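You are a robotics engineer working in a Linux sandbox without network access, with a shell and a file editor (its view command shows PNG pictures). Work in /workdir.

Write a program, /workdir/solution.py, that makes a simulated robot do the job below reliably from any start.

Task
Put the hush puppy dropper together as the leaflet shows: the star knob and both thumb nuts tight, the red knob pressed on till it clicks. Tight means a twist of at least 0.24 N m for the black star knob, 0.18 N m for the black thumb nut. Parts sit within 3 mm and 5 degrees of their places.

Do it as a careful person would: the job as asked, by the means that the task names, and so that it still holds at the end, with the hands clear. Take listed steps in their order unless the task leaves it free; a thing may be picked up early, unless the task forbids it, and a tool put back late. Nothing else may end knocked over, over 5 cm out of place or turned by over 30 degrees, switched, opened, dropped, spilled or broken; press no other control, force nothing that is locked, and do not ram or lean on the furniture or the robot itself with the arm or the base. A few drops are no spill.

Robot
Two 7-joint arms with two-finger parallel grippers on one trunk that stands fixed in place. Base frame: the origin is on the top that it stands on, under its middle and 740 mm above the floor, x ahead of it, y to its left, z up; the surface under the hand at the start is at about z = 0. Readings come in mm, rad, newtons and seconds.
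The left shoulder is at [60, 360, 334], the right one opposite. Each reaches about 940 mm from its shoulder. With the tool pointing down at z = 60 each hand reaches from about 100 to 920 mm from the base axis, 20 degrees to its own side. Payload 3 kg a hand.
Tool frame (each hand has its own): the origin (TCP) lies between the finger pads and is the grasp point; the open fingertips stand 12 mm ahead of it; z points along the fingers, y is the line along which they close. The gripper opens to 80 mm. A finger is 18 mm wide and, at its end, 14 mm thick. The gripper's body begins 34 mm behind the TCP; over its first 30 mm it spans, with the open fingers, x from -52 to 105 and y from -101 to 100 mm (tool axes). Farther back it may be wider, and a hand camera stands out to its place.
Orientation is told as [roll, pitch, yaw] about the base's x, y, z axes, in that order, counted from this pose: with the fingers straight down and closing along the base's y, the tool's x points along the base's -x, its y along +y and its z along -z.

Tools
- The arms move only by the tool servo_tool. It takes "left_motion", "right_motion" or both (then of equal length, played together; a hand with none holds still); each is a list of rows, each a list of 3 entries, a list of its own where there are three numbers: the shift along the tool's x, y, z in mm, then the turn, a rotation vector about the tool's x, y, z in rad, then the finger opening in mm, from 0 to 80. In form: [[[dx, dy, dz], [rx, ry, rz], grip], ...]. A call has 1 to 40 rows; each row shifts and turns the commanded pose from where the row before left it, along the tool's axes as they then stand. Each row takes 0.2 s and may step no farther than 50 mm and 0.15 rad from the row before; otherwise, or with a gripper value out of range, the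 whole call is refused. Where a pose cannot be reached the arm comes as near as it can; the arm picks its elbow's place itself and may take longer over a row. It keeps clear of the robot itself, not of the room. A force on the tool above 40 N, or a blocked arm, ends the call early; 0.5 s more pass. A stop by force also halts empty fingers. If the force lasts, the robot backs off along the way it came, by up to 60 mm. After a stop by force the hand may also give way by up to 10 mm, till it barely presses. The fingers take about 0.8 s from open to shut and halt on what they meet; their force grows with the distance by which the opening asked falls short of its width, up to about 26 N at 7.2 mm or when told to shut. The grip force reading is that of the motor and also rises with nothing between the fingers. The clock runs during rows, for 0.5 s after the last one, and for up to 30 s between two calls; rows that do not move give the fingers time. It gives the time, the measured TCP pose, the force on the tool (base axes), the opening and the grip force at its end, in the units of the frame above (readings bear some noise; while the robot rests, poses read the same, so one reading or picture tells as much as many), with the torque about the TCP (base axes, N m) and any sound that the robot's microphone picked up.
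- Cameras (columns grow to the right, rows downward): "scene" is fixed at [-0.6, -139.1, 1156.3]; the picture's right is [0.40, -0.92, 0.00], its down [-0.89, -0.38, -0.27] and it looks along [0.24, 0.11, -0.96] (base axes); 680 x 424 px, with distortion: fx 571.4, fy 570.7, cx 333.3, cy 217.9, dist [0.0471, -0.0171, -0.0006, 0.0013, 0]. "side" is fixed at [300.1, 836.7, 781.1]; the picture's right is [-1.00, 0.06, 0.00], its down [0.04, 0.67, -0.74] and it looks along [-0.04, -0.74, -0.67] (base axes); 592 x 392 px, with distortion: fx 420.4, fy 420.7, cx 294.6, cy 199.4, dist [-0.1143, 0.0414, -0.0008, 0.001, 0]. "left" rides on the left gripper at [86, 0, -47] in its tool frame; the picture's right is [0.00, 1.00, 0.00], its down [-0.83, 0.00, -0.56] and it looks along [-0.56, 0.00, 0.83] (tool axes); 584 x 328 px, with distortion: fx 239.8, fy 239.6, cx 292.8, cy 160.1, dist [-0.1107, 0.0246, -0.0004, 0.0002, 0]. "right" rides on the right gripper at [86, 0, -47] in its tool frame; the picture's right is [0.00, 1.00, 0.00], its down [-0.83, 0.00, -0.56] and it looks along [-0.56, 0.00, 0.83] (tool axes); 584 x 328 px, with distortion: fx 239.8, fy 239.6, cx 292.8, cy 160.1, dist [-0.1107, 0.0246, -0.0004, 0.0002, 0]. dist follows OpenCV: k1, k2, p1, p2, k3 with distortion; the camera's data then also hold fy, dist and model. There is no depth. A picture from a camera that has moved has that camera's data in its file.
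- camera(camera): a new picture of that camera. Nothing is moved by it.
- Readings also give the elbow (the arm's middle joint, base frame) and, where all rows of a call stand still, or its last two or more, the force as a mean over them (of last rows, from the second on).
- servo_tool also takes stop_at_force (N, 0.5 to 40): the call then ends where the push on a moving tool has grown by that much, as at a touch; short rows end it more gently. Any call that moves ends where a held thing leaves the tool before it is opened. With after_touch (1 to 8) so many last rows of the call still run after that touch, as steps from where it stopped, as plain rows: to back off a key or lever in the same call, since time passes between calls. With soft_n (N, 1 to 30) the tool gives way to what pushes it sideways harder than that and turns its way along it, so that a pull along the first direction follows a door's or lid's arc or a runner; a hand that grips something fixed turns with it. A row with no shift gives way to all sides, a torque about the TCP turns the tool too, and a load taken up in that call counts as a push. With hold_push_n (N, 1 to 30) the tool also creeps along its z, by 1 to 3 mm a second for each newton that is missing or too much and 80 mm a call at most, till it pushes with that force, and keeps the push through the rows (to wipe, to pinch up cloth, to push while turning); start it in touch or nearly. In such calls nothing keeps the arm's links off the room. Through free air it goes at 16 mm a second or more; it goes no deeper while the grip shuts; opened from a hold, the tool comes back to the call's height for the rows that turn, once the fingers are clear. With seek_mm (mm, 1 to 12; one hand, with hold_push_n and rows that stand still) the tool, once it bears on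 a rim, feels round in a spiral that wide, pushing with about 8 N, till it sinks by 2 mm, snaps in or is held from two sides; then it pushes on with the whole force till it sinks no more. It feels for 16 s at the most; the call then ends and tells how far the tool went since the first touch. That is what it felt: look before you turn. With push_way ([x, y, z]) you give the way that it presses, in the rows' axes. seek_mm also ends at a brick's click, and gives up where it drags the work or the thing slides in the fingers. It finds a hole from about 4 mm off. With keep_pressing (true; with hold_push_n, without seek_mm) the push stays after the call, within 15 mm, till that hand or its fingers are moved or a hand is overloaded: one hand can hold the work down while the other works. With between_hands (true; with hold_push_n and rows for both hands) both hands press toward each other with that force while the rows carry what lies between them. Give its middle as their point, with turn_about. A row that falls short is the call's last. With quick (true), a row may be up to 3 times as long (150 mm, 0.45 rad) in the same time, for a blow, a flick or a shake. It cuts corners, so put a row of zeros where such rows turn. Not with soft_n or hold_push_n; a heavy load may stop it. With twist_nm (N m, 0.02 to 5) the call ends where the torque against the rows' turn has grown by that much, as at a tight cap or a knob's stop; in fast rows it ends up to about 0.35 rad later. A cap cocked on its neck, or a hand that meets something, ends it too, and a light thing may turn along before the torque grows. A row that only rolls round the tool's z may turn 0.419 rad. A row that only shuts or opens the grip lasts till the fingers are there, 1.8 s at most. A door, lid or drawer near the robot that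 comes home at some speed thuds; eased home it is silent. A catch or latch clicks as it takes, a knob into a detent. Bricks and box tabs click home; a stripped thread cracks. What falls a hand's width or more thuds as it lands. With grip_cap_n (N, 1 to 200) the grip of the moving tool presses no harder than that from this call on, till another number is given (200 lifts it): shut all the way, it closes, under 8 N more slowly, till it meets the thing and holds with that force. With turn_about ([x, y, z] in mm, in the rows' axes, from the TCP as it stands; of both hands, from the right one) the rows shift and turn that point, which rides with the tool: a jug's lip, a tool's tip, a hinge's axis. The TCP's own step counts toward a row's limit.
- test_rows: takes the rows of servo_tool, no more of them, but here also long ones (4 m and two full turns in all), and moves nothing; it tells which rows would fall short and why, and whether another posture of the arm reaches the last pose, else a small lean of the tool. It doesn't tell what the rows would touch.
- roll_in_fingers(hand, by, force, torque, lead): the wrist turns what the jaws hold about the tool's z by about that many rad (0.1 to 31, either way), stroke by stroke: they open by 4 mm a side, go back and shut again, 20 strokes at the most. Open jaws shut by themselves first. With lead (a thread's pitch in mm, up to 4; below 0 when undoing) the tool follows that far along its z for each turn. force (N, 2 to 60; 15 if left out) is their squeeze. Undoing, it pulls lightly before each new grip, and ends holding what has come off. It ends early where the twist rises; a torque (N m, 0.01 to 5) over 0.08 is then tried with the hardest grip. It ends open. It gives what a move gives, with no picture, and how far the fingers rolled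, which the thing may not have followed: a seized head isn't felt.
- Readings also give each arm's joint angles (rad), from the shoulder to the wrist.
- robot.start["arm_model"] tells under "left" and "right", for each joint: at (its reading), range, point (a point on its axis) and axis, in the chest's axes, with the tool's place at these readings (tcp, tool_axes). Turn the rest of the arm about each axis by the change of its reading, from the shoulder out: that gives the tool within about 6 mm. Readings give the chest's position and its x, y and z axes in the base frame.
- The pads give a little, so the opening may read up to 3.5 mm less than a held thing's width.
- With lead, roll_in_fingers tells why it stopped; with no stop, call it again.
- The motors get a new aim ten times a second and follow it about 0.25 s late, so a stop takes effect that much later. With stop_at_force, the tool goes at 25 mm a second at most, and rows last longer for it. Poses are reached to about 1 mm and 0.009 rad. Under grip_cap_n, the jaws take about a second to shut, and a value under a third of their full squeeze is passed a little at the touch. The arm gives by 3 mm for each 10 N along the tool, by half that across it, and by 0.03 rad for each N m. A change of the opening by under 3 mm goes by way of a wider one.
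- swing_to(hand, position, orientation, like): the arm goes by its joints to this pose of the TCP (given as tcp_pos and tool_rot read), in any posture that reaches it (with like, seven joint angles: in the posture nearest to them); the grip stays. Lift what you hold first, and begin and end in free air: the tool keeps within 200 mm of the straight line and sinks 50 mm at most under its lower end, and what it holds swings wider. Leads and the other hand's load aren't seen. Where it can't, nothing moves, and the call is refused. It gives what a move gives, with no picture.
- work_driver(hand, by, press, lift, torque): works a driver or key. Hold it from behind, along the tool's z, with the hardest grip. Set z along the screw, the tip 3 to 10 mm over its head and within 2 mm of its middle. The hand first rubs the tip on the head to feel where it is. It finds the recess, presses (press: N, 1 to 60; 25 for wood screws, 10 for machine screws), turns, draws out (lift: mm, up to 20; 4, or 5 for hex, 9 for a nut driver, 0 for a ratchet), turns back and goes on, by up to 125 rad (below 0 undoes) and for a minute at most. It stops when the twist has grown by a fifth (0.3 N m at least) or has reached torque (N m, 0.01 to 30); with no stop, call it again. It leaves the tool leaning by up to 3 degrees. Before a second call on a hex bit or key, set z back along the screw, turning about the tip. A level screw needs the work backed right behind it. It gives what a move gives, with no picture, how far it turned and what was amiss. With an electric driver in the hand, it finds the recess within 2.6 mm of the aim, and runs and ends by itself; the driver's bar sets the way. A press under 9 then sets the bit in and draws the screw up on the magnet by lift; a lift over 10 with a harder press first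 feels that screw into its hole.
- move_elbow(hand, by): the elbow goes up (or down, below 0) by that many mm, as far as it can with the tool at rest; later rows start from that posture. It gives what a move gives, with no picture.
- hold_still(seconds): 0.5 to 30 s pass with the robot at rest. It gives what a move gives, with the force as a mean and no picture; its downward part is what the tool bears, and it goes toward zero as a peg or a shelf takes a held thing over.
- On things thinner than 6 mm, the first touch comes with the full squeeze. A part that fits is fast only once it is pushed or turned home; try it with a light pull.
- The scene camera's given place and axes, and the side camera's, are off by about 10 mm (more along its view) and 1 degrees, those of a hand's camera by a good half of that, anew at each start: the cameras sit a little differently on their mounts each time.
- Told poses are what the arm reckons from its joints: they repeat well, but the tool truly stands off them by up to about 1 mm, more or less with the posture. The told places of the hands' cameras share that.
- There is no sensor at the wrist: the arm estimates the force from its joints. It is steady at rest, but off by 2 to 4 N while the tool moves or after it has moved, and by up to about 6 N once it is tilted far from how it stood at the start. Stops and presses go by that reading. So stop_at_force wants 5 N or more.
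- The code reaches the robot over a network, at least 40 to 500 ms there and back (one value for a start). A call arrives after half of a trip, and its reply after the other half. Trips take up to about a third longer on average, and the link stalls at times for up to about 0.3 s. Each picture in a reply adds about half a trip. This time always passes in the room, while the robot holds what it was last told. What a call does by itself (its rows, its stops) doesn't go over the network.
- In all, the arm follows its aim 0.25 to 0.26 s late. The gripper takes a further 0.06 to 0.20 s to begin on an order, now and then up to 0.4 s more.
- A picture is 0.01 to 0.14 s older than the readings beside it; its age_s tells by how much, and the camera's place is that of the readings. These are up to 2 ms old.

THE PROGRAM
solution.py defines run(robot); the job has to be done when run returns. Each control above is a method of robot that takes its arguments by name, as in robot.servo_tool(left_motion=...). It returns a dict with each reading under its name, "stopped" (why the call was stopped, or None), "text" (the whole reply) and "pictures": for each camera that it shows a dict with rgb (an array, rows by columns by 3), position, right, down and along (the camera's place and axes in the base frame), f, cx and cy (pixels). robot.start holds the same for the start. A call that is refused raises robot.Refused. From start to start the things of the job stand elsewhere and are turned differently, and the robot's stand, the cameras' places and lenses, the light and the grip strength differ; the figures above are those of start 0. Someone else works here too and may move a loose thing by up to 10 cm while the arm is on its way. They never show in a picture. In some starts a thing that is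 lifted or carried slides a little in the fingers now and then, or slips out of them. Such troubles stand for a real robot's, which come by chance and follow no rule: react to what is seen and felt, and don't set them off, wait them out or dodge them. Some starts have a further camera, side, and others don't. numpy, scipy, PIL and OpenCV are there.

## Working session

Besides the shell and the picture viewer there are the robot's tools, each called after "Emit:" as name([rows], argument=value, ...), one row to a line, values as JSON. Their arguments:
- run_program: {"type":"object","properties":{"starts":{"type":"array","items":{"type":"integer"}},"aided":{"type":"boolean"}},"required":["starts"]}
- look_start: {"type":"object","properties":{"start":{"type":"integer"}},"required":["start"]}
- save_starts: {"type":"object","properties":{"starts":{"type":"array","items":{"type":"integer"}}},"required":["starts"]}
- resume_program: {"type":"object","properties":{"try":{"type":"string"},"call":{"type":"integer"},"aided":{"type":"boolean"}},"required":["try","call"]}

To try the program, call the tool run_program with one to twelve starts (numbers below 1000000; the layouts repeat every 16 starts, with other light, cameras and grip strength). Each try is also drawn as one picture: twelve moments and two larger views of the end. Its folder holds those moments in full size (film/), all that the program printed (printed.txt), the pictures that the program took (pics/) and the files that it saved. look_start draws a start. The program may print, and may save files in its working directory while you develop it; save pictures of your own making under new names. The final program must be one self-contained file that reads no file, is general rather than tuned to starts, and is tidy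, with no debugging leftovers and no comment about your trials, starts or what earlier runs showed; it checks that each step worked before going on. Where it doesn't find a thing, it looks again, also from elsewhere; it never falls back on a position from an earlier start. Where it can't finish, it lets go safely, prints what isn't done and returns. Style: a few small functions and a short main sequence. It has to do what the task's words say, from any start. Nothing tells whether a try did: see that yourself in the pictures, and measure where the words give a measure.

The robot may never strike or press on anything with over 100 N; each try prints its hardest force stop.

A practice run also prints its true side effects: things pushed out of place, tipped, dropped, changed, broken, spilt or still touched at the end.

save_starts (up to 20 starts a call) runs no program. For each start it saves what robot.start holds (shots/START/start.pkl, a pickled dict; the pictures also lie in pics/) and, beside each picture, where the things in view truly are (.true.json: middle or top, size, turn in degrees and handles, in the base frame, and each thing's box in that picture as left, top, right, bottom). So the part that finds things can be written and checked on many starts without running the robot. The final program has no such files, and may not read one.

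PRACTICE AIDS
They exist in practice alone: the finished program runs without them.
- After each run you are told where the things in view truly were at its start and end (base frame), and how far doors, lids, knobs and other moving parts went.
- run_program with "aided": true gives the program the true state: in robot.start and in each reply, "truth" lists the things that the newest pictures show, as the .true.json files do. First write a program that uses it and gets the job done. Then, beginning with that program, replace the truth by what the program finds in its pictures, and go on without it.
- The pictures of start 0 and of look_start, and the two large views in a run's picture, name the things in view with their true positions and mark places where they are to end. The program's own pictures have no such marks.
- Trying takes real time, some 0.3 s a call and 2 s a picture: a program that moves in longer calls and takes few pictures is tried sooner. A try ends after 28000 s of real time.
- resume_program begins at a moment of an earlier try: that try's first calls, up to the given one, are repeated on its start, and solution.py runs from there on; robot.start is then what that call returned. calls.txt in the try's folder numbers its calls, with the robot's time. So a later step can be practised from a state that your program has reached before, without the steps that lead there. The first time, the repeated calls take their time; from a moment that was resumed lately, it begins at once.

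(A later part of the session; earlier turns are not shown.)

```bash
cd /workdir && cat src/20_shapes* src/50_arm*
```

```text
# ---------------------------------------------------------------- shapes

def circle(radius, turns=angles(36)):
    return np.column_stack([radius * np.cos(turns), radius * np.sin(turns)])


def rectangle(x0, x1, y0, y1):
    return np.array([(x0, y0), (x1, y0), (x1, y1), (x0, y1)], float)


def loft(*levels):
    """A solid through counter-clockwise outlines, given as (outline, z) from the bottom up."""
    return np.array([np.column_stack([outline, np.full(len(outline), z)]) for outline, z in levels])


def prism(outline, z0, z1):
    return loft((outline, z0), (outline, z1))


def block(x0, x1, y0, y1, z0, z1):
    return prism(rectangle(x0, x1, y0, y1), z0, z1)


def bevelled(x0, x1, y0, y1, z0, z1, bevel):
    inner = rectangle(x0 + bevel, x1 - bevel, y0 + bevel, y1 - bevel).repeat(2, axis=0)
    out = -np.roll(circle(bevel, angles(4)).repeat(2, axis=0), -1, axis=0)
    return loft((inner + out / 100, z0), (inner + out, z0 + bevel), (inner + out, z1 - bevel), (inner + out / 100, z1))


def turned(*profile, at=(0, 0)):
    return loft(*[(circle(radius) + at, z) for radius, z in profile])


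def edge_pieces(solid, outward):
    """Short pieces of a solid's edges: middle, extent and the normals of both faces."""
    around, upward = np.roll(solid, -1, 1) - solid, np.diff(solid, axis=0)
    sides = outward * unit(np.cross(around[:-1] + around[1:], upward))
    cap = np.broadcast_to(Z, sides[:1].shape)
    faces = np.concatenate([-cap, sides, cap])
    edges = np.concatenate([np.stack([solid, around, faces[:-1], faces[1:]], 2),
                            np.stack([solid[:-1], upward, np.roll(sides, 1, 1), sides], 2)])
    for start, extent, first, second in edges.reshape(-1, 4, 3):
        count = int(norm(extent) / 2.5) + 1
        for index in range(count):
            yield start + extent * (index + 0.5) / count, extent / count, first, second


class Shape:
    """A rigid shape: its edges, the 1 mm cells that it fills and points on its surface."""

    def __init__(self, *solids, hollows=()):
        corners = np.concatenate([solid.reshape(-1, 3) for solid in solids])
        self.low = np.floor(corners.min(0)) - 1
        self.cells = np.zeros(np.ceil(corners.max(0) - self.low).astype(int) + 1, bool)
        for solid, filled in [(s, True) for s in solids] + [(h, False) for h in hollows]:
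            self._fill(solid, filled)
        self.edges = self._exposed([piece for solid in solids for piece in edge_pieces(solid, 1)]
                                   + [piece for hollow in hollows for piece in edge_pieces(hollow, -1)])
        self.centre = np.argwhere(self.cells).mean(0) + self.low + 0.5
        self.radius = norm(corners - self.centre, axis=1).max()
        skin = np.argwhere(self.cells & ~ndimage.binary_erosion(self.cells))
        skin = np.random.default_rng(0).permutation(skin)
        self.skin = skin[np.sort(np.unique(skin // 4, axis=0, return_index=True)[1])] + self.low + 0.5

    def _fill(self, solid, filled):
        solid = solid - self.low
        for lower, upper in zip(solid, solid[1:]):
            for level in range(round(lower[0, 2]), round(upper[0, 2])):
                share = np.clip((level + 0.5 - lower[0, 2]) / (upper[0, 2] - lower[0, 2]), 0, 1)
                outline = 5 * (lower + share * (upper - lower))[:, 1::-1]
                fine = np.zeros(5 * np.array(self.cells.shape[:2]), np.uint8)
                cv2.fillPoly(fine, [outline.astype(np.int32)], 1)
                self.cells[fine[2::5, 2::5] > 0, level] = filled

    def _exposed(self, pieces):
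        """The edge pieces that are not buried, each with a point in the air beside it."""
        middle, extent, first, second = np.array(pieces).transpose(1, 0, 2)
        first[self.contains(middle + 1.2 * unit(first + second))] *= -1
        beside = middle + 1.2 * unit(first + second)
        return np.array([middle, extent, first, second, beside])[:, ~self.contains(beside)]

    def contains(self, points):
        index = np.moveaxis((points - self.low).astype(np.int32), -1, 0)
        return self.cells.ravel()[np.ravel_multi_index(index, self.cells.shape, mode="clip")]

    def hides(self, points, eye):
        """Which points cannot be seen from the eye; both are given in the shape's frame."""
        ways = unit(eye - points)
        nearest = ((self.centre - points) * ways).sum(1)
        near = norm(points + np.maximum(nearest, 0)[:, None] * ways - self.centre, axis=1) < self.radius
        along = np.maximum(nearest[near] - self.radius, 0)[:, None] + np.arange(0, 2 * self.radius, 2.0)
        near[near] = self.contains(points[near, None] + along[..., None] * ways[near, None]).any(1)
        return near


def arm_outline():
    half = np.vstack([circle(26, np.linspace(-1.48, -0.39, 7)), [(49.6, -9.8), (49.6, 9.8)],
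                      circle(26, np.linspace(0.39, 0.82, 3)), [(17.7, 123.6)]])
    return np.vstack([half, half[::-1] * (-1, 1)])


def star_outline(mean_radius, lobe):
    return circle(mean_radius + lobe * np.cos(5 * angles(60)), angles(60))


def ball_profile(radius, height):
    return [(radius * np.cos(a), height + radius * np.sin(a)) for a in np.linspace(-0.86, 1.25, 11)]


SHAPES = {
    "stand": Shape(
        bevelled(-65, 65, -60, 130, 0, 16, 1.5), bevelled(-15, 15, 90, 120, 12, 88, 1.8),
        block(-9.8, 9.8, 95.2, 114.8, 88, 103.4), turned((3.8, 103), (3.8, 116.2), (2.8, 117.2), at=(0, 105)),
        loft((rectangle(-7, 7, 89, 90), 41), (rectangle(-7, 7, 28, 90), 80), (rectangle(-7, 7, 28, 90), 88)),
        turned((34, 16), (34, 20.5)), hollows=[turned((28, 16), (31, 20.5))]),
    "cup": Shape(turned((26.5, 0), (28.5, 26)), hollows=[turned((23.7, 3), (25.4, 26))]),
    "arm": Shape(
        prism(arm_outline(), 0, 16), *[turned((2.7, 16), (2.7, 38), (1.2, 44), at=(x, 0)) for x in (-38.8, 38.8)],
        hollows=[turned((16.6, 0), (16.6, 15), (17.6, 16)), block(-10.6, 10.6, 94.4, 115.6, 0, 16)]),
    "star knob": Shape(
        turned((13.5, 0), (13.5, 15.5)),
        loft((star_outline(17.8, 2.05), 15.5), (star_outline(17.8, 2.05), 24.5), (star_outline(14.95, 1.45), 28)),
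        hollows=[turned((4.3, 0), (4.3, 15))]),
    "nozzle": Shape(
        turned((12.7, 0), (15.9, 10), (15.9, 34), (23, 34), (23, 42), (15, 42), (15, 53), (13.4, 56)),
        hollows=[turned((9, 0), (10.2, 56))]),
    "ring": Shape(turned((23.5, 0), (23.5, 5)), hollows=[turned((15.5, 0), (15.5, 5))]),
    "hopper": Shape(
        turned((24, 0), (24, 6), (19.5, 6), (19.5, 14), (52, 50), (52, 80)),
        block(51, 82, -13, 13, 68, 80), block(-82, -51, -13, 13, 68, 80), block(-38, 38, -7, 7, 0, 6),
        *[turned((3, 80), (3, 103), at=(x, 0)) for x in (-70, 70)],
        *[turned((8, 0), (8, 6), at=(x, 0)) for x in (-38.8, 38.8)],
        hollows=[turned((15.6, 0), (15.6, 15), (49, 51), (49, 80))]),
    "plunger": Shape(turned((6, 0), (9, 6), (9, 18), (14, 19), (14, 26), (7, 34), (6, 34), (6, 55), (10.5, 55),
                            (10.5, 59), (6, 59), (6, 116), (3.5, 116), (3.5, 125), (2, 128))),
    "spring": Shape(turned((9.7, 0), (9.7, 32.5)), hollows=[turned((7.2, 0), (7.2, 32.5))]),
    "bridge": Shape(block(-82, 82, -12, 12, 0, 10),
                    hollows=[turned((r, 0), (r, 10), at=(x, 0)) for x, r in ((-70, 3.6), (0, 6.7), (70, 3.6))]),
    "thumb nut": Shape(turned((8.7, 0), (8.7, 4), (13.6, 4), (13.8, 9), (13.3, 14)), hollows=[turned((3.3, 0), (3.3, 14))]),
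    "red knob": Shape(turned((10.4, 0), *ball_profile(16, 22.4)), hollows=[turned((3.7, 0), (3.7, 13))]),
    "pegs": Shape(
        turned((19, 0), (19, 7)), turned((7, 0), (7, 20), at=(0, 80)), turned((6, 0), (6, 12), at=(90, 0)),
        turned((14, 0), (14, 18), at=(85, 80)), *[block(-68, -32, y - 4, y + 4, 0, 8) for y in (-43, 33)]),
    "pads": Shape(block(-7.9, 8.7, 39.7, 49.3, -5, 9.9), block(-7.9, 8.7, -49.3, -39.7, -5, 9.9)),
    "finger": Shape(loft((rectangle(-13, 13, 10, 29), -40), (rectangle(-13, 13, 10, 29), -24),
                         (rectangle(-10.5, 10.5, -2, 19), -9), (rectangle(-10, 10, -2, 16), 13))),
}
REVERSIBLE = ("ring", "spring", "bridge")


# ---------------------------------------------------------------- the arms

HAND_SPHERES = np.array([(0, 0, -170, 85), (0, 0, -120, 85), (0, 70, -65, 62), (0, -70, -65, 62), (80, 0, -60, 68)])
SPHERE_RADII = np.append(np.repeat([105, 98, 95], 6), HAND_SPHERES[:, 3])


class Arm:
    """One arm with its gripper and camera. load is the part that it has in a hold, posed in the tool's frame."""

    def __init__(self, robot, side, readings):
        self.robot, self.side, self.readings = robot, side, readings
        self.mount, self.opening, self.load, self.hold = MOUNT, 80.0, None, None
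        model = readings["arm_model"][side]
        chest = frame(np.transpose(readings["chest axes"]), readings["chest position"])
        self.zero, self.limits = np.array(model["at"]), np.transpose(model["range"])
        self.points, self.axes = apply(chest, model["point"]), unit(model["axis"] @ chest[:3, :3].T)
        self.zero_pose = chest @ frame(np.transpose(model["tool_axes"]), model["tcp"])
        self.sense = np.sign(self.axes[0, 2])

    def chain(self, joints):
        """For rows of joint angles: the tool poses, and each joint's point and axis."""
        pose, points, axes = np.tile(np.eye(4), (len(joints), 1, 1)), [], []
        for angle, point, axis in zip((joints - self.zero).T, self.points, self.axes):
            points.append(pose[:, :3, :3] @ point + pose[:, :3, 3])
            axes.append(pose[:, :3, :3] @ axis)
            pose = pose @ turn(angle[:, None] * axis, point)
        return pose @ self.zero_pose, np.stack(points, 1), np.stack(axes, 1)

    def solve(self, goals, joints, rounds):
        """The joint angles nearest to the given ones for tool poses, and whether these are reached."""
        for _ in range(rounds):
            pose, points, axes = self.chain(joints)
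            error = np.hstack([(goals - pose)[:, :3, 3], 250 * turn_vector(goals @ inverse(pose))])
            effect = np.concatenate([np.cross(axes, pose[:, None, :3, 3] - points), 250 * axes], 2)
            step = effect @ np.linalg.solve(effect.transpose(0, 2, 1) @ effect + 400 * np.eye(6), error[..., None])
            step = step[..., 0] / np.maximum(abs(step).max(1) / 0.25, 1)
            joints = np.clip(joints + step, self.limits[0] + 0.1, self.limits[1] - 0.1)
        return joints, norm(error, axis=1) < 1

    def postures(self, goals):
        """Elbow-up joint angles for tool poses, and whether these are reached."""
        wrist = goals[:, :3, 3] - 200 * goals[:, :3, 2] - self.points[0]
        bearing = np.arctan2(wrist[:, 1], wrist[:, 0])
        yaw = np.arctan2(-goals[:, 1, 0] - goals[:, 0, 1], goals[:, 1, 1] - goals[:, 0, 0])
        joints, middle = np.tile([0, 0, 0, 2.3, 0, 0.85, 0], (len(goals), 1)), self.limits[:, 6].mean()
        joints[:, 0] = self.sense * bearing
        joints[:, 6] = (self.sense * (bearing - yaw) - middle + np.pi) % (2 * np.pi) + middle - np.pi
        return self.solve(goals, joints, 40)

    def track(self, ways, joints):
        """The joint angles with which the arm follows rows of tool poses, starting from the given ones."""
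        course = [np.broadcast_to(joints, (len(ways), 7))]
        for goals in ways.swapaxes(0, 1):
            course.append(self.solve(goals, course[-1], 6)[0])
        return np.stack(course[1:], 1)

    def spare_angles(self, joints):
        return np.minimum(joints - self.limits[0], self.limits[1] - joints)

    def spheres(self, joints):
        """The middles of the spheres that stand for the upper arm, forearm, wrist and hand."""
        poses, points, _ = self.chain(joints)
        links = np.linspace(points[:, [1, 3, 4]], points[:, [3, 4, 6]], 6, axis=2).reshape(len(joints), -1, 3)
        return np.hstack([links, HAND_SPHERES[:, :3] @ poses[:, :3, :3].transpose(0, 2, 1) + poses[:, None, :3, 3]])

    def elbow_edge(self, joints):
        """The least y that the elbow takes up."""
        _, points, axes = self.chain(joints)
        return points[:, 3, 1] - 60 * abs(axes[:, 3, 1]) - 65

    def reading(self, name):
        return np.array(self.readings[f"{self.side}_{name}"], float)

    @property
    def pose(self):
        return frame(Rotation.from_euler("xyz", self.reading("tool_rot")).as_matrix(), self.reading("tcp_pos")) @ DOWN

    @property
    def joints(self):
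        return self.reading("joint angles")

    @property
    def sounds(self):
        """What has been heard since a part was last picked up."""
        return self.readings.get("sounds", "")

    def heard_click(self):
        return "snap" in self.sounds or "click" in self.sounds

    @property
    def width(self):
        return float(self.reading("gripper_width"))

    def call(self, tool, **arguments):
        try:
            reply = getattr(self.robot, tool)(**arguments)
        except self.robot.Refused as refusal:
            raise Refusal(f"{tool} was refused ({refusal})") from refusal
        self.readings.update(reply, sounds=f"{self.sounds} {reply.get('heard') or ''}".strip())
        if self.load and self.width < self.hold.width / 2:
            self.load = None
            raise Setback(f"the {self.hold.kind} slipped out of the fingers")
        return reply

    def rows(self, poses):
        changes = inverse([self.pose, *poses[:-1]]) @ poses
        return [[change[:3, 3].tolist(), turn_vector(change).tolist(), self.opening] for change in changes]

    def servo(self, poses, **options):
        return self.call("servo_tool", **{f"{self.side}_motion": self.rows(poses)}, **options)

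    def can_follow(self, *goals):
        return "every row is in reach" in self.call("test_rows", **{f"{self.side}_motion": self.rows(goals)})["text"]

    def follow(self, goals, step, **options):
        """Moves straight from goal to goal and tells what stopped it. A load that only slides does not."""
        stretches = zip((self.pose, *goals), goals)
        poses = np.concatenate([steps(start, end, step, min(step / 60, 0.12)) for start, end in stretches])
        for first in range(0, len(poses), 40):
            stop = self.servo(poses[first:first + 40], **options)["stopped"]
            if stop and "left the tool" in stop:
                return self.follow(poses[norm(poses - self.pose, axis=(1, 2)).argmin():], step, **options)
            if stop:
                return stop
        return None

    def glide(self, *goals, step=35):
        """Moves through free air."""
        if stop := self.follow(goals, step):
            raise Setback(f"the {self.side} hand was stopped ({stop})")

    def feel(self, goal, force=6):
        """Moves straight and slowly; tells whether a touch ended the move."""
        return bool(self.follow([goal], 2.5, stop_at_force=force))

    def push(self, force, rows=5, **options):
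        """Presses straight down with this force."""
        return self.servo([self.pose] * rows, hold_push_n=force, push_way=(-self.pose[2, :3]).tolist(), **options)

    def swing(self, goal, joints):
        orientation = Rotation.from_matrix((goal @ DOWN)[:3, :3]).as_euler("xyz")
        reply = self.call("swing_to", hand=self.side, position=goal[:3, 3].tolist(),
                          orientation=orientation.tolist(), like=joints.tolist())
        if reply["stopped"]:
            raise Setback(f"the {self.side} arm was stopped ({reply['stopped']})")

    def grip(self, opening):
        self.opening = float(opening)
        self.servo([self.pose] * 2, grip_cap_n=200)

    def straddle(self, hold, tool):
        """Brings the open fingers to both sides of a part."""
        self.hold, self.opening = hold, hold.opening
        self.glide(tool @ shift(-35 * Z), step=12)
        touched = self.feel(tool @ shift(-8 * Z)) or self.feel(tool)
        if touched and norm(self.pose - tool) > hold.shortfall:
            raise Setback(f"the fingers met something on their way to the {hold.kind}")

    def shut(self):
        self.grip(0)
        if not max(self.hold.width - 6, self.hold.width / 2) < self.width < self.hold.width + 4:
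            raise Setback(f"the fingers missed the {self.hold.kind}")

    def roll(self, angle, pitch, about, speed=0.4, **options):
        """Turns the hand about an axis along its fingers, following a thread; tells what stopped it."""
        count = int(abs(angle) / speed) + 1
        rows = [[[0, 0, pitch * angle / count / 2 / np.pi], [0, 0, angle / count], self.opening]] * count
        return self.call("servo_tool", **{f"{self.side}_motion": rows}, turn_about=[*about[:2], 0], **options)["stopped"]

    def look(self):
        self.call("hold_still", seconds=0.5)
        picture = self.call("camera", camera=self.side)["pictures"][self.side]
        return View(picture, self.pose, self.width, self.mount, self.load)

    def measure_load(self, view):
        """Corrects the load's pose if it has sunk or turned between the pads."""
        plumb = turn(np.arctan2(view.tool[2, 0], -view.tool[2, 2]) * Y) @ shift(-5 * Z)
        views, load = [View(view.picture, plumb, view.opening, self.mount)], self.load.moved(plumb)

        def fitted(part, slack, reaches):
            return part.moved(fit([part], views, slack, (), reaches, pivot=np.zeros(3)))

        # One picture tells the distance of a small part badly, and little at all about the spring's faint outline.
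        sideways, proof = 5 if load.shape.radius > 60 else 0.15, 0.17 if load.kind == "spring" else 0.06
        firm = fitted(load, (0.2, 0.3, 0.3, 0.005, 0.01, 0.005), (4, 3, 2))
        options = [(support([firm], views) + proof, firm)]
        for drop, angle in product((0, 3.5, 7), (0, -0.12, 0.12)):
            slid = fitted(firm.moved(shift(drop * Z) @ turn(angle * Y)), (sideways, 0.3, 5, 0.005, 0.2, 0.01), (8, 5, 3, 2))
            options.append((support([slid], views) - norm(slid.skin - firm.skin, axis=1).mean() / 100, slid))
        before = self.load  # dev
        self.load = max(options, key=lambda option: option[0])[1].moved(inverse(plumb))
        print("load", self.load.centre - before.centre, np.degrees(turn_vector(self.load.pose @ inverse(before.pose))), "%.2f -> %.2f" % (options[0][0] - proof, max(o[0] for o in options[1:])), versus(self.load.moved(self.pose))); keep("load", load.kind, self.pose @ self.load.pose, self.pose @ before.pose)  # dev


# ---------------------------------------------------------------- free space

def hand_boxes(width, opening):
    """The hand's half on tool +y as boxes: lower and upper corners, and the gap wanted round each."""
    inner, outer = width / 2, opening / 2
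    boxes = np.array([(-9.5, inner, -9, 9.5, outer + 15, 10.5, 3), (-11, inner, -17, 11, outer + 22, -9, 4),
                      (-12, inner + 6, -34, 12, outer + 27, -17, 4), (-32, 0, -110, 32, 103, -34, 8),
                      (-52, 0, -95, 105, 22, -34, 8), (-55, 0, -210, 55, 55, -110, 20)])
    return boxes[:, :3], boxes[:, 3:6], boxes[:, 6]


def hand_gaps(boxes, tool, points):
    """The distances of points from the hand, in units of the wanted gap."""
    low, high, wanted = boxes
    local = (points - tool[:3, 3]) @ tool[:3, :3]
    local[:, 1] = abs(local[:, 1])
    near = (local[:, 2] < 22) & (local[:, 1] < 130) & (abs(local[:, 0] - 20) < 120)
    gaps, local = np.full(len(points), 9.0), local[near, None]
    gaps[near] = (norm(local - np.clip(local, low, high), axis=2) / wanted).min(1)
    return gaps


def gap_cost(gaps):
    return 2 * np.exp(-2 * np.maximum(gaps, 0)) + BLOCKED * (gaps < 0.15)


def column(x, y, radii, heights):
    levels = np.arange(10, heights[-1], 15)
    return turned(*zip(np.interp(levels, heights, radii), levels), at=(x, y)).reshape(-1, 3)


BLOCKED = 100
CEILING, RIGHT_WALL = 390, -540
HAND_UNDERSIDE = np.array([*product((0,), (-50, 0, 50), (12,)), *product((-40, 40), (-100, -50, 0, 50, 100), (-34, -110)),
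                           *product((105,), (0,), (-34, -95)), *product((-60, 60), (-60, 60), (-170, -250, -330))])
TRUNK = np.vstack([column(0, 0, (50, 48, 0), (0, 130, 165)), column(-60, 0, (26, 26), (0, 800)),
                   *[column(60, y, (78, 60, 65, 105, 105, 60), (0, 140, 220, 290, 370, 410)) for y in (360, -360)]])


class Room:
    """What is known of the table: loose and seated parts, the boards, and space not seen to be free."""

    def __init__(self):
        self.loose, self.seated, self.fixtures = [], [], []
        self.floor, self.bare = np.zeros(TABLE.shape[:2]), np.zeros(TABLE.shape[:2], bool)
        self.unseen, self.risk = np.zeros((0, 3)), np.zeros(0)

    def things(self, without=None):
        return [part for part in self.loose + self.seated + self.fixtures if part is not without]

    def chart(self, views):
        """Maps the boards and the bare table, and clears the space through which they were seen."""
        outlines = [part.skin for part in self.loose + self.seated]
        patches, _ = ndimage.label(top_view(views, "ground", 4, outlines) > 0.6)
        self.bare = ndimage.binary_fill_holes(patches == np.bincount(patches[patches > 0]).argmax())
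        yellow = ndimage.binary_opening(self.bare * top_view(views, "yellow", 8, outlines) > 0.5, iterations=2)
        patches, count = ndimage.label(ndimage.binary_dilation(yellow, iterations=5))
        self.floor[:] = 0
        for label in range(1, count + 1):
            cv2.fillConvexPoly(self.floor, cv2.convexHull(np.argwhere((yellow * patches).T == label)), 8)
        cells = TABLE[::3, ::3][~self.bare[::3, ::3], None] + np.arange(20, 280, 15)[:, None] * Z
        free = np.zeros(cells.shape[:2], bool)
        for view in views:
            ground = cv2.morphologyEx(view.colours["ground"] * view.clear, cv2.MORPH_OPEN, np.ones((7, 7)))
            landing = view.eye + (cells - view.eye) * view.eye[2] / np.maximum(view.eye - cells, 1)[..., 2:]
            free |= (self.lookup(self.bare, landing) > 0) & (sample(ground, view.project(cells)) > 128)
        self.unseen, marks = cells[free.cumsum(1) == 0], landmarks(views)
        marks = marks[self.lookup(self.bare, marks) == 0]
        beneath = (marks[:, None] - np.arange(10, 280, 15)[:, None] * Z).reshape(-1, 3)
        self.risk = 0.004 + 0.3 * np.exp(-self.unseen[:, 2] / 30) + 3 * (cKDTree(beneath).query(self.unseen)[0] < 18)

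    @staticmethod
    def lookup(chart, points):
        return sample(chart.astype(np.float32), (points - TABLE[0, 0])[..., 1::-1] / CELL)

    def skins(self, without=None):
        return np.vstack([np.zeros((0, 3)), *[part.skin for part in self.things(without)]])

    def obstacles(self, without=None):
        return np.vstack([TRUNK, self.skins(without)])

    def crowding(self, tools, width, opening, without=None):
        """A cost for each tool pose that grows as the hand nears anything."""
        boxes = low, high, wanted = hand_boxes(width, opening)
        corners = np.array([np.where(pick, low, high) * (1, side, 1) for *pick, side in product(*[(0, 1)] * 3, (1, -1))])
        middle, spread = tools[:, :3, 3].mean(0), norm(np.ptp(tools[:, :3, 3], axis=0)) + 260
        solid, near = self.obstacles(without), norm(self.unseen - middle, axis=1) < spread
        solid, unseen, risk, costs = solid[norm(solid - middle, axis=1) < spread], self.unseen[near], self.risk[near], []
        for tool in tools:
            placed = apply(tool, corners)
            gap = ((placed[..., 2] - self.lookup(self.floor, placed)) / wanted).min()
            costs.append(gap_cost(2 * gap) + gap_cost((TABLE[-1, 0, 0] - placed[..., 0].max()) / 20))
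            if costs[-1] < BLOCKED:
                costs[-1] += gap_cost(hand_gaps(boxes, tool, solid).min(initial=9))
                costs[-1] += risk[hand_gaps(boxes, tool, unseen) < 1].sum()
        return np.array(costs)

    def headroom(self, tools, load):
        """How far each tool pose has to rise for the hand and its load to be well above everything."""
        cloud = np.vstack([self.skins(), self.unseen[(self.risk > 1) | (self.unseen[:, 2] < 90)]])
        tops = np.full(TABLE.shape[:2], 35.0 if load else 140.0 if self.bare.any() else 250.0)
        cells = np.ravel_multi_index(((cloud - TABLE[0, 0])[:, :2].T / CELL).astype(int), tops.shape, mode="clip")
        np.maximum.at(tops.ravel(), cells, cloud[:, 2])
        body = np.vstack([HAND_UNDERSIDE, load.skin[:100]]) if load else HAND_UNDERSIDE
        placed = body @ tools[:, :3, :3].transpose(0, 2, 1) + tools[:, None, :3, 3]
        return (self.lookup(ndimage.maximum_filter(tops, 17), placed) + 35 - placed[..., 2]).max(1)

    def distance_to_tall(self, spots, without):
        cloud = np.vstack([self.obstacles(without), self.unseen])
        return cKDTree(cloud[cloud[:, 2] > 45, :2]).query(spots[:, :2])[0]

    def free_spots(self, radius, without):
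        """Places on the table or a board with this much level, empty room round them."""
        empty = self.bare & (ndimage.morphological_gradient(self.floor, 3) == 0)
        spots = (TABLE + self.floor[..., None] * Z)[ndimage.distance_transform_edt(empty) * CELL > min(radius, 50)]
        return spots[cKDTree(self.obstacles(without)[:, :2]).query(spots[:, :2])[0] > radius]
```

```bash
cd /workdir && cat src/60_plan*
```

```text
# ---------------------------------------------------------------- grasps

TILTS = np.radians([*range(-180, 180, 15), -38, -22, 22, 38])


class Hold:
    """A way of gripping a kind of part.

    places lists (point, closing direction, cost) in the part's frame, depths how far the TCP may stay
    behind such a point. The fingers come with the opening and close to the width; they still get a
    grip if a touch stops them early by no more than the shortfall.
    """

    def __init__(self, kind, places, depths, width, opening, shortfall=4.5):
        self.kind, self.places, self.depths = kind, places, depths
        self.width, self.opening, self.shortfall = width, float(opening), shortfall

    @cached_property
    def grasps(self):
        """The tool poses in the part's frame, and their costs."""
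        boxes, found = hand_boxes(self.width + 6, self.opening), []
        for (point, closing, cost), tilt, depth in product(self.places, TILTS, self.depths):
            along = -Y if closing[2] else -Z
            pose = frame(np.column_stack([np.cross(closing, along), closing, along]), point)
            pose = pose @ turn(tilt * Y) @ shift(-depth * Z)
            if (along[2] or abs(tilt) < 0.1) and hand_gaps(boxes, pose, SHAPES[self.kind].skin).min() > 0.1:
                found.append((pose, cost + 2 * abs(tilt) + 0.15 * abs(depth - self.depths[0])))
        return [np.array(column) for column in zip(*found)]


def across(*heights):
    return [((0, 0, height), X, 0.4 * rank) for rank, height in enumerate(heights)]


def both_ways(places):
    return [(point, sign * closing, cost) for point, closing, cost in places for sign in (1, -1)]


def radial(radius, height, middle, turns):
    ways = [apply(turn((middle + angle) * Z), X) for angle in turns]
    return both_ways([(radius * way + height * Z, way, abs(angle)) for way, angle in zip(ways, turns)])


HOLDS = [
    Hold("cup", across(18), (0, 5), 55.6, 68),
    Hold("arm", both_ways([((0, y, 9), X, abs(y - 44) / 15) for y in (34, 44, 58, 72)]), (4.5, 7), 35.8, 48),
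    Hold("arm", both_ways([((x, 0, 9), Y, 4) for x in (-39, 39)]), (4.5, 7), 19.6, 30),
    Hold("star knob", radial(0.6, 20, 0, [0]), (0, 5, 9), 35.5, 47),
    Hold("star knob", both_ways([((0, 0, 20), apply(turn(a * Z), X), 3) for a in (-0.21, 0.21)]), (0, 5, 9), 35.5, 47),
    Hold("nozzle", across(39), (9, 5, 0), 46, 57),
    Hold("nozzle", [((0, 0, 52), X, 3)], (4, 8), 30, 38),
    Hold("ring", radial(18.6, 2.5, 0, [0]), (11,), 8.7, 21),
    Hold("hopper", radial(50.5, 68, np.pi / 2, (0, 0.35, -0.35, 0.7, -0.7, 0.95, -0.95)), (0, 5), 3, 22, 12),
    Hold("plunger", across(104), (0, 4, 7), 12, 32),
    Hold("spring", across(27, 20), (5, 0, 9), 19.4, 31),
    Hold("spring", [((0, 0, 16.2), Z, 3)], (5, 9, 12, 14), 32.5, 43),
    Hold("bridge", [((x, 0, 5), Y, abs(x) / 20) for x in (0, 18, -18)], (8,), 24, 38),
    Hold("thumb nut", across(9), (5, 7, 9, 11), 27.6, 38),
    Hold("red knob", across(22.4), (0, 4), 32, 43),
]
SYMMETRY = {"arm": 1, "hopper": 2, "bridge": 2, "star knob": 5}
STAND_OFF = 80
PARKS = {"left": shift((290, 660, CEILING)) @ turn(0.9 * Z) @ DOWN, "right": shift((340, -385, CEILING)) @ DOWN}
Plan = namedtuple("Plan", "cost arm hold pose grasp direct")


def usual_hold(kind):
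    return next(hold for hold in HOLDS if hold.kind == kind)


def spins(kind):
    """The turns about its own axis that leave a part as it was."""
    return turn(np.outer(angles(SYMMETRY.get(kind, 24)), Z))


@cache
def final_lean(kind, degrees):
    """The lean at which a part comes to rest when it is set down with about this one."""
    def height(angle):
        part = Part(kind, turn(np.radians(angle) * X))
        return part.centre[2] - part.skin[:, 2].min()

    degrees = 5 * round(degrees / 5) + 5
    while (lower := min((degrees, degrees - 5, degrees + 5), key=height)) != degrees:
        degrees = lower
    return np.radians(abs(degrees))


# ---------------------------------------------------------------- planning

class Planner:
    """Chooses arms, grasps and ways through the room."""

    def __init__(self, arms, room):
        self.arms, self.room = arms, room
        self.parks = {arm: PARKS[arm.side] for arm in arms}

    def other(self, arm):
        return self.arms[arm is self.arms[0]]

    @cache
    def rest_of_robot(self, arm):
        """Spheres (middle, radius) for the trunk and the other arm when it is parked."""
        other = self.other(arm)
        parked = np.column_stack([other.spheres(other.postures(self.parks[other][None])[0])[0], SPHERE_RADII])
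        posts = [(*other.points[0, :2], 330, 78), (-60, 0, 800, 25), (0, 0, 130, 22)]
        return np.vstack([parked, [(x, y, z, radius) for x, y, top, radius in posts for z in range(0, top, 60)]])

    def spare_room(self, arm, joints):
        """For each posture: how far the arm stays from the rest of the robot."""
        robot = self.rest_of_robot(arm)
        gaps = (cdist(arm.spheres(joints).reshape(-1, 3), robot[:, :3]) - robot[:, 3]).min(1)
        return (gaps.reshape(len(joints), -1) - SPHERE_RADII).min(1)

    def strain(self, arm, joints):
        """A cost for each posture from the arm's joint limits and the room that its links need."""
        costs = np.exp(-arm.spare_angles(joints) / 0.15).sum(1) + np.exp(3 - 5 * joints[:, 3]) + 0.3 * joints[:, 2] ** 2
        links, spare = arm.spheres(joints)[:, :18], self.spare_room(arm, joints)
        gaps = cKDTree(self.room.skins()[::5]).query(links, distance_upper_bound=200)[0].min(1)
        costs += gap_cost((gaps - 62) / 25) + gap_cost((arm.elbow_edge(joints) - RIGHT_WALL) / 25)
        return costs + 3 * np.exp(-spare / 20) + BLOCKED * (spare < -25)

    def reaching(self, arm, tools):
        joints, reached = arm.postures(tools)
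        return np.where(reached, self.strain(arm, joints), np.inf)

    def effort(self, arm, hold, tools, without):
        """A cost for each tool pose of going there, gripping or letting go, and leaving again."""
        shape, tools = tools.shape[:-2], tools.reshape(-1, 4, 4)
        costs, back = np.where(lean(tools) > 1.4, 0.0, np.inf), tools @ shift(-STAND_OFF * Z)
        for poses, share, penalty in ((tools, 1, np.inf), (back, 0.3, np.inf), (shift(50 * Z) @ tools, 0.3, np.inf),
                                      (shift(50 * Z) @ back, 0.1, 3), (shift(100 * Z) @ back, 0.1, 3)):
            for measure in (lambda some: self.reaching(arm, some),
                            lambda some: self.room.crowding(some, hold.width, hold.opening, without)):
                if (possible := costs < BLOCKED).any():
                    more = measure(poses[possible])
                    costs[possible] += np.where(more < BLOCKED, share * more, penalty)
        return costs.reshape(shape)

    def seating(self, arm, hold, grasps, seat, without=None):
        """For each grasp: the cost of seating the part with it, and the part's best pose on the seat."""
        targets = seat @ spins(hold.kind)
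        costs = np.full((len(grasps), len(targets)), np.inf)
        usable = lean(grasps) > (np.pi - 0.15 if hold.kind == "ring" else 1.4)
        costs[usable] = self.effort(arm, hold, targets @ grasps[usable, None], without)
        return costs.min(1), targets[costs.argmin(1)]

    def fitter(self, part, seat):
        """The least cost of seating a part that lies handy, and the arm that has it."""
        hold = usual_hold(part.kind)
        grasps, costs = (column[hold.grasps[1] < 1.9] for column in hold.grasps)
        return min(((min(20, *self.seating(arm, hold, grasps, seat, part)[0] + costs), arm) for arm in self.arms),
                   key=lambda option: option[0])

    def resting(self, arm, hold, grasps, part, fitter):
        """For each grasp: the cost of putting the part down for the fitting arm, and its best pose there."""
        spots, targets, prices = self.room.free_spots(part.shape.radius + 22, part), [np.eye(4)], [np.inf]
        places = np.array([arm.points[0], fitter.points[0], part.centre, self.room.seated[0].pose[:3, 3]])
        to_arm, to_fitter, to_part, to_dropper = cdist(places[:, :2], spots[:, :2])
        awkward = ((to_arm - 470) / 300) ** 4 + ((to_fitter - 470) / 160) ** 4 + 2 * (to_part < 60) + to_part / 100
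        awkward += 3 * np.exp(-(self.room.distance_to_tall(spots, part) / 90) ** 2) + 6 * np.exp(-(to_dropper / 130) ** 2)
        leans = np.unique(np.maximum(np.round(np.degrees(lean(part.pose)), -1) - (0, 45, 60, 75, 180), 0))
        for _ in range(min(4, len(spots))):
            spot, price = spots[awkward.argmin()], awkward.min()
            awkward[norm(spots - spot, axis=1) < 70] += 10
            for attitude in attitudes(leans, 12):
                resting = Part(part.kind, attitude)
                targets.append(shift(spot - (*resting.centre[:2], resting.skin[:, 2].min() - 0.5)) @ attitude)
                final = final_lean(part.kind, round(np.degrees(lean(attitude))))
                prices.append(price + 6 * np.sqrt(final) + 2 * abs(final - lean(attitude))
                              + 0.3 * norm(turn_vector(attitude @ inverse(part.pose))))
        costs = self.effort(arm, hold, np.array(targets) @ grasps[:, None], part) + prices
        return costs.min(1), np.array(targets)[costs.argmin(1)]

    def short_hop(self, plan, part):
        """The tool poses of a short, low way that takes a part from where it lies to a level spot."""
        tool, spots = part.pose @ plan.grasp, self.room.free_spots(part.shape.radius + 10, part)
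        offsets = spots - part.pose[:3, 3]
        offsets = offsets[np.argsort(norm(offsets, axis=1))[:200:5]]
        costs = self.effort(plan.arm, plan.hold, shift(offsets + Z) @ tool, part) + norm(offsets, axis=1) / 100
        ways = shift(np.linspace(0, offsets * (1, 1, 0), 6, axis=1) + 14 * Z)
        costs += self.room.crowding((ways @ tool).reshape(-1, 4, 4), 0, 70, part).reshape(len(ways), -1).max(1)
        best = costs.argmin()
        print("hop", offsets[best], costs[best])  # dev
        return [*(ways @ tool)[best, [0, -1]], shift(offsets[best] + 2 * Z) @ tool]

    def picks(self, arm, hold, grasps, part, avoid):
        """For each grasp: the cost of picking the part up with it, and the part's pose that goes with it."""
        poses = part.pose @ spins(part.kind)
        if part.kind in REVERSIBLE:
            poses = np.concatenate([poses, poses @ turn(np.pi * X, part.shape.centre)])
        tools = poses @ grasps[:, None]
        costs = self.effort(arm, hold, tools, part) + 0.5 * (np.pi - lean(tools)) ** 2
        for failed in avoid:
            change = inverse(failed.pose @ failed.grasp) @ tools
            costs += 4 * (failed.arm is arm) * (norm(change[..., :3, 3], axis=-1) < 20) * (change.trace(0, 2, 3) > 3.8)
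        return costs.min(1), poses[costs.argmin(1)]

    def access(self, part, *more_things):
        """The least cost of picking a part up, were these things in the room as well."""
        hold = usual_hold(part.kind)
        self.room.fixtures += more_things
        cost = min(self.picks(arm, hold, hold.grasps[0], part, [])[0].min() for arm in self.arms)
        self.room.fixtures = [thing for thing in self.room.fixtures if thing not in more_things]
        return cost

    def choose(self, part, seat, avoid):
        """The best plan for picking a part up: to seat it directly or else to put it down handier first."""
        least, fitter = self.fitter(part, seat)
        holds, plans = [hold for hold in HOLDS if hold.kind == part.kind], []
        for hold, limit in [(holds[0], 1.9), *product(holds, [np.inf])]:
            grasps, costs = (column[hold.grasps[1] < limit] for column in hold.grasps)
            for arm in self.arms:
                picks, poses = self.picks(arm, hold, grasps, part, avoid)
                direct, staged = np.full((2, len(grasps)), np.inf)
                able = picks < BLOCKED
                direct[able] = (picks + costs)[able] + self.seating(arm, hold, grasps[able], seat, part)[0]
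                if limit == np.inf and picks.min() + least + 3 < min([BLOCKED, *direct] + [plan.cost for plan in plans]):
                    few = np.argsort(picks + costs / 2)[:min(12, able.sum())]
                    staged[few] = (picks + costs / 2)[few] + self.resting(arm, hold, grasps[few], part, fitter)[0] + least + 3
                best = np.minimum(direct, staged).argmin()
                plans.append(Plan(min(direct[best], staged[best]), arm, hold, poses[best], grasps[best], direct[best] < staged[best]))
            if min(plan.cost for plan in plans) < least + 3:
                break
        plan = min(plans, key=lambda option: option.cost)
        print("choose", part.kind, plan.arm.side, "total %.1f" % plan.cost, "direct" if plan.direct else "STAGED", "fitter", fitter.side, "%.1f" % least, "tilt %.0f world %.0f" % (np.degrees(np.pi - lean(plan.grasp)), np.degrees(np.pi - lean(plan.pose @ plan.grasp))), plan.grasp[:3, 3].round())  # dev
        return plan

    def grasp_pose(self, plan, part):
        """The tool pose for a plan's grasp, leant a little aside if the robot's own body is in the way."""
        tool = part.pose @ plan.grasp
        tools = turn(np.outer((0, 1, -1, 2, -2, 3, -3), 0.013 * tool[:3, 1]), tool[:3, 3] - 200 * Z) @ tool
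        free = self.room.crowding(tools, plan.hold.width, plan.hold.opening, part) < BLOCKED
        for option in (tool, *tools[1:][free[1:]]):
            if plan.arm.can_follow(option):
                return option
        raise Setback(f"the {part.kind} is out of reach")

    def free_share(self, arm, joints, stroke):
        """For each posture: the share of a stroke of the wrist that is likely to be free."""
        rolled = (joints[:, None] + np.linspace(0, arm.sense * stroke * np.eye(7)[6], 16)).reshape(-1, 7)
        chances = expit((self.spare_room(arm, rolled) - 5) / 5) * expit((arm.spare_angles(rolled)[:, 6] - 0.3) / 0.1)
        return chances.reshape(len(joints), -1).cumprod(1).mean(1)

    def handiest(self, tools, stroke=0, avoid=()):
        """The best arm and the best of these tool poses from which to roll the wrist by this angle."""
        options = []
        for arm in self.arms:
            costs = sum(self.reaching(arm, shift(rise * Z) @ tools) for rise in (0, 40, STAND_OFF))
            costs += 3 * self.is_parked(arm) - 16 * self.free_share(arm, arm.postures(tools)[0], stroke)
            costs += sum(6 * (norm(tools - tool, axis=(1, 2)) < 1) for failed, tool in avoid if failed is arm)
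            options.append((costs.min(), arm, tools[costs.argmin()]))
        return min(options, key=lambda option: option[0])[1:]

    def way_cost(self, arm, courses):
        """A cost for each of several ways, which are given as rows of postures."""
        joints = courses[:, 1:].reshape(-1, 7)
        tools = arm.chain(joints)[0]
        costs = self.strain(arm, joints) + self.room.crowding(tools, 0, max(arm.width, arm.opening) + 10)
        costs += BLOCKED * (arm.spare_angles(joints).min(1) < 0.101)
        if arm.load:
            skins = np.array([apply(tool, arm.load.skin[:300]) for tool in tools])
            costs += gap_cost(cKDTree(self.room.obstacles()).query(skins, distance_upper_bound=30)[0].min(1) / 8 - 0.4)
        costs = costs.reshape(len(courses), -1)
        return costs.mean(1) + 5 * (costs.max(1) > BLOCKED)

    def is_free(self, arm, goal):
        way = np.array([arm.pose, *steps(arm.pose, goal, 8, 0.06)])
        return self.way_cost(arm, arm.track(way[None], arm.joints))[0] < 4 and arm.can_follow(goal)

    def overhead(self, arm, tools):
        """The tool poses, each raised until it is well above everything."""
        rises = np.minimum(np.maximum(self.room.headroom(tools, arm.load), 0), CEILING - tools[:, 2, 3])
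        return shift(np.outer(rises, Z)) @ tools

    def way_up(self, arm, pose, joints):
        """A pose above everything that lies on a free straight line from this one, and the posture there."""
        options = []
        for reach, rightings in ((0, [0]), (90, [0, 0.5]), (160, [0.5, 1])):
            ends = [shift((*offset, reach)) @ pose @ turn(righting * np.cross(Z, -pose[2, :3]))
                    for offset in circle(reach, angles(8 if reach else 1)) for righting in rightings]
            tops = self.overhead(arm, np.array(ends))
            courses = arm.track(np.array([between(pose, top, np.linspace(0, 1, 17) ** 1.5) for top in tops]), joints)
            costs = np.where(arm.postures(tops)[1], self.way_cost(arm, courses) + reach / 300, np.inf)
            options += zip(costs, tops, courses[:, -1])
            cost, top, posture = min(options, key=lambda option: option[0])
            if cost < 1.8:
                break
        return top, posture

    def crossings(self, arm, goal, posture):
        """Ways over everything to a pose. Each has three stretches; in the second only the wrist rolls."""
        first, fractions, ways = arm.postures(arm.pose[None])[0][0], np.linspace(0, 1, 13), []
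        first[6] += 2 * np.pi * round((arm.joints - first)[6] / 2 / np.pi)
        low = min(arm.pose[2, 3], goal[2, 3])
        for (ahead, height), share in product(((0, low), (0, 300), (420, low)), (0.75, 0.5, 1, 0.25, 0)):
            joints = np.tile(first + share * (posture - first), (len(fractions), 1))
            joints[:, 6] = np.linspace(first[6], posture[6], len(fractions))
            roll = arm.chain(joints)[0]
            roll[:, 0, 3], roll[:, 2, 3] = max(roll[0, 0, 3], ahead), height
            way = np.vstack([between(arm.pose, roll[0], fractions), roll, between(roll[-1], goal, fractions)])
            slopes = cdist(way[:, :2, 3], way[:, :2, 3])
            way[1:-1, 2, 3] = (self.overhead(arm, way)[:, 2, 3] - slopes).max(1)[1:-1]
            ways.append(way)
        return np.split(np.array(ways), 3, axis=1)

    def cruise(self, arm, goal, posture):
        """Crosses in rows, as long swings stray from their line; a swing rolls the wrist on the spot."""
        there, roll, onward = self.crossings(arm, goal, posture)
        before, after = arm.track(there, arm.joints), arm.track(onward[:, ::-1], posture)[:, ::-1]
        costs = self.way_cost(arm, np.hstack([before, np.linspace(before[:, -1], after[:, 0], 13, axis=1), after]))
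        costs += np.linspace(0, 0.6, len(costs))
        choices = np.argsort(costs)[:(costs < costs.min() + 2).sum()]
        way = next((way for way in choices if arm.can_follow(*there[way], *roll[way], *onward[way])), None)
        if way is None and costs.min() > 5:
            raise Setback(f"the {arm.side} arm finds no way")
        way = choices[0] if way is None else way
        print("cruise", arm.side, way, "%.1f" % costs[way], np.array([there[way, 0], roll[way, 0], goal])[:, :3, 3].round().tolist(), (after[way, 0] - before[way, -1]).round(1))  # dev
        arm.glide(*there[way, 1:], step=45)
        try:
            arm.swing(roll[way, -1], after[way, 0])
        except Refusal:
            arm.glide(*roll[way])
        arm.glide(*onward[way, 1:], step=45)

    def is_parked(self, arm):
        return norm(arm.pose - self.parks[arm]) < 10

    def park(self, arm):
        if not self.is_parked(arm):
            self.travel(arm, self.parks[arm])

    def travel(self, arm, goal):
        """Takes a hand to a pose in free air: straight if that is short or high, and free; else over everything."""
        if goal is not self.parks[arm]:
            self.park(self.other(arm))
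        posture = arm.postures(goal[None])[0][0]
        way = steps(arm.pose, goal, 20, np.pi)
        simple = len(way) < 3 or self.room.headroom(way, arm.load).max() < 10
        if not (simple and abs(posture - arm.joints).max() < 0.7 and self.is_free(arm, goal)):
            arm.glide(self.way_up(arm, arm.pose, arm.joints)[0])
            self.cruise(arm, *self.way_up(arm, goal, posture))
        if norm(goal - arm.pose) > 3:
            arm.glide(goal)
```

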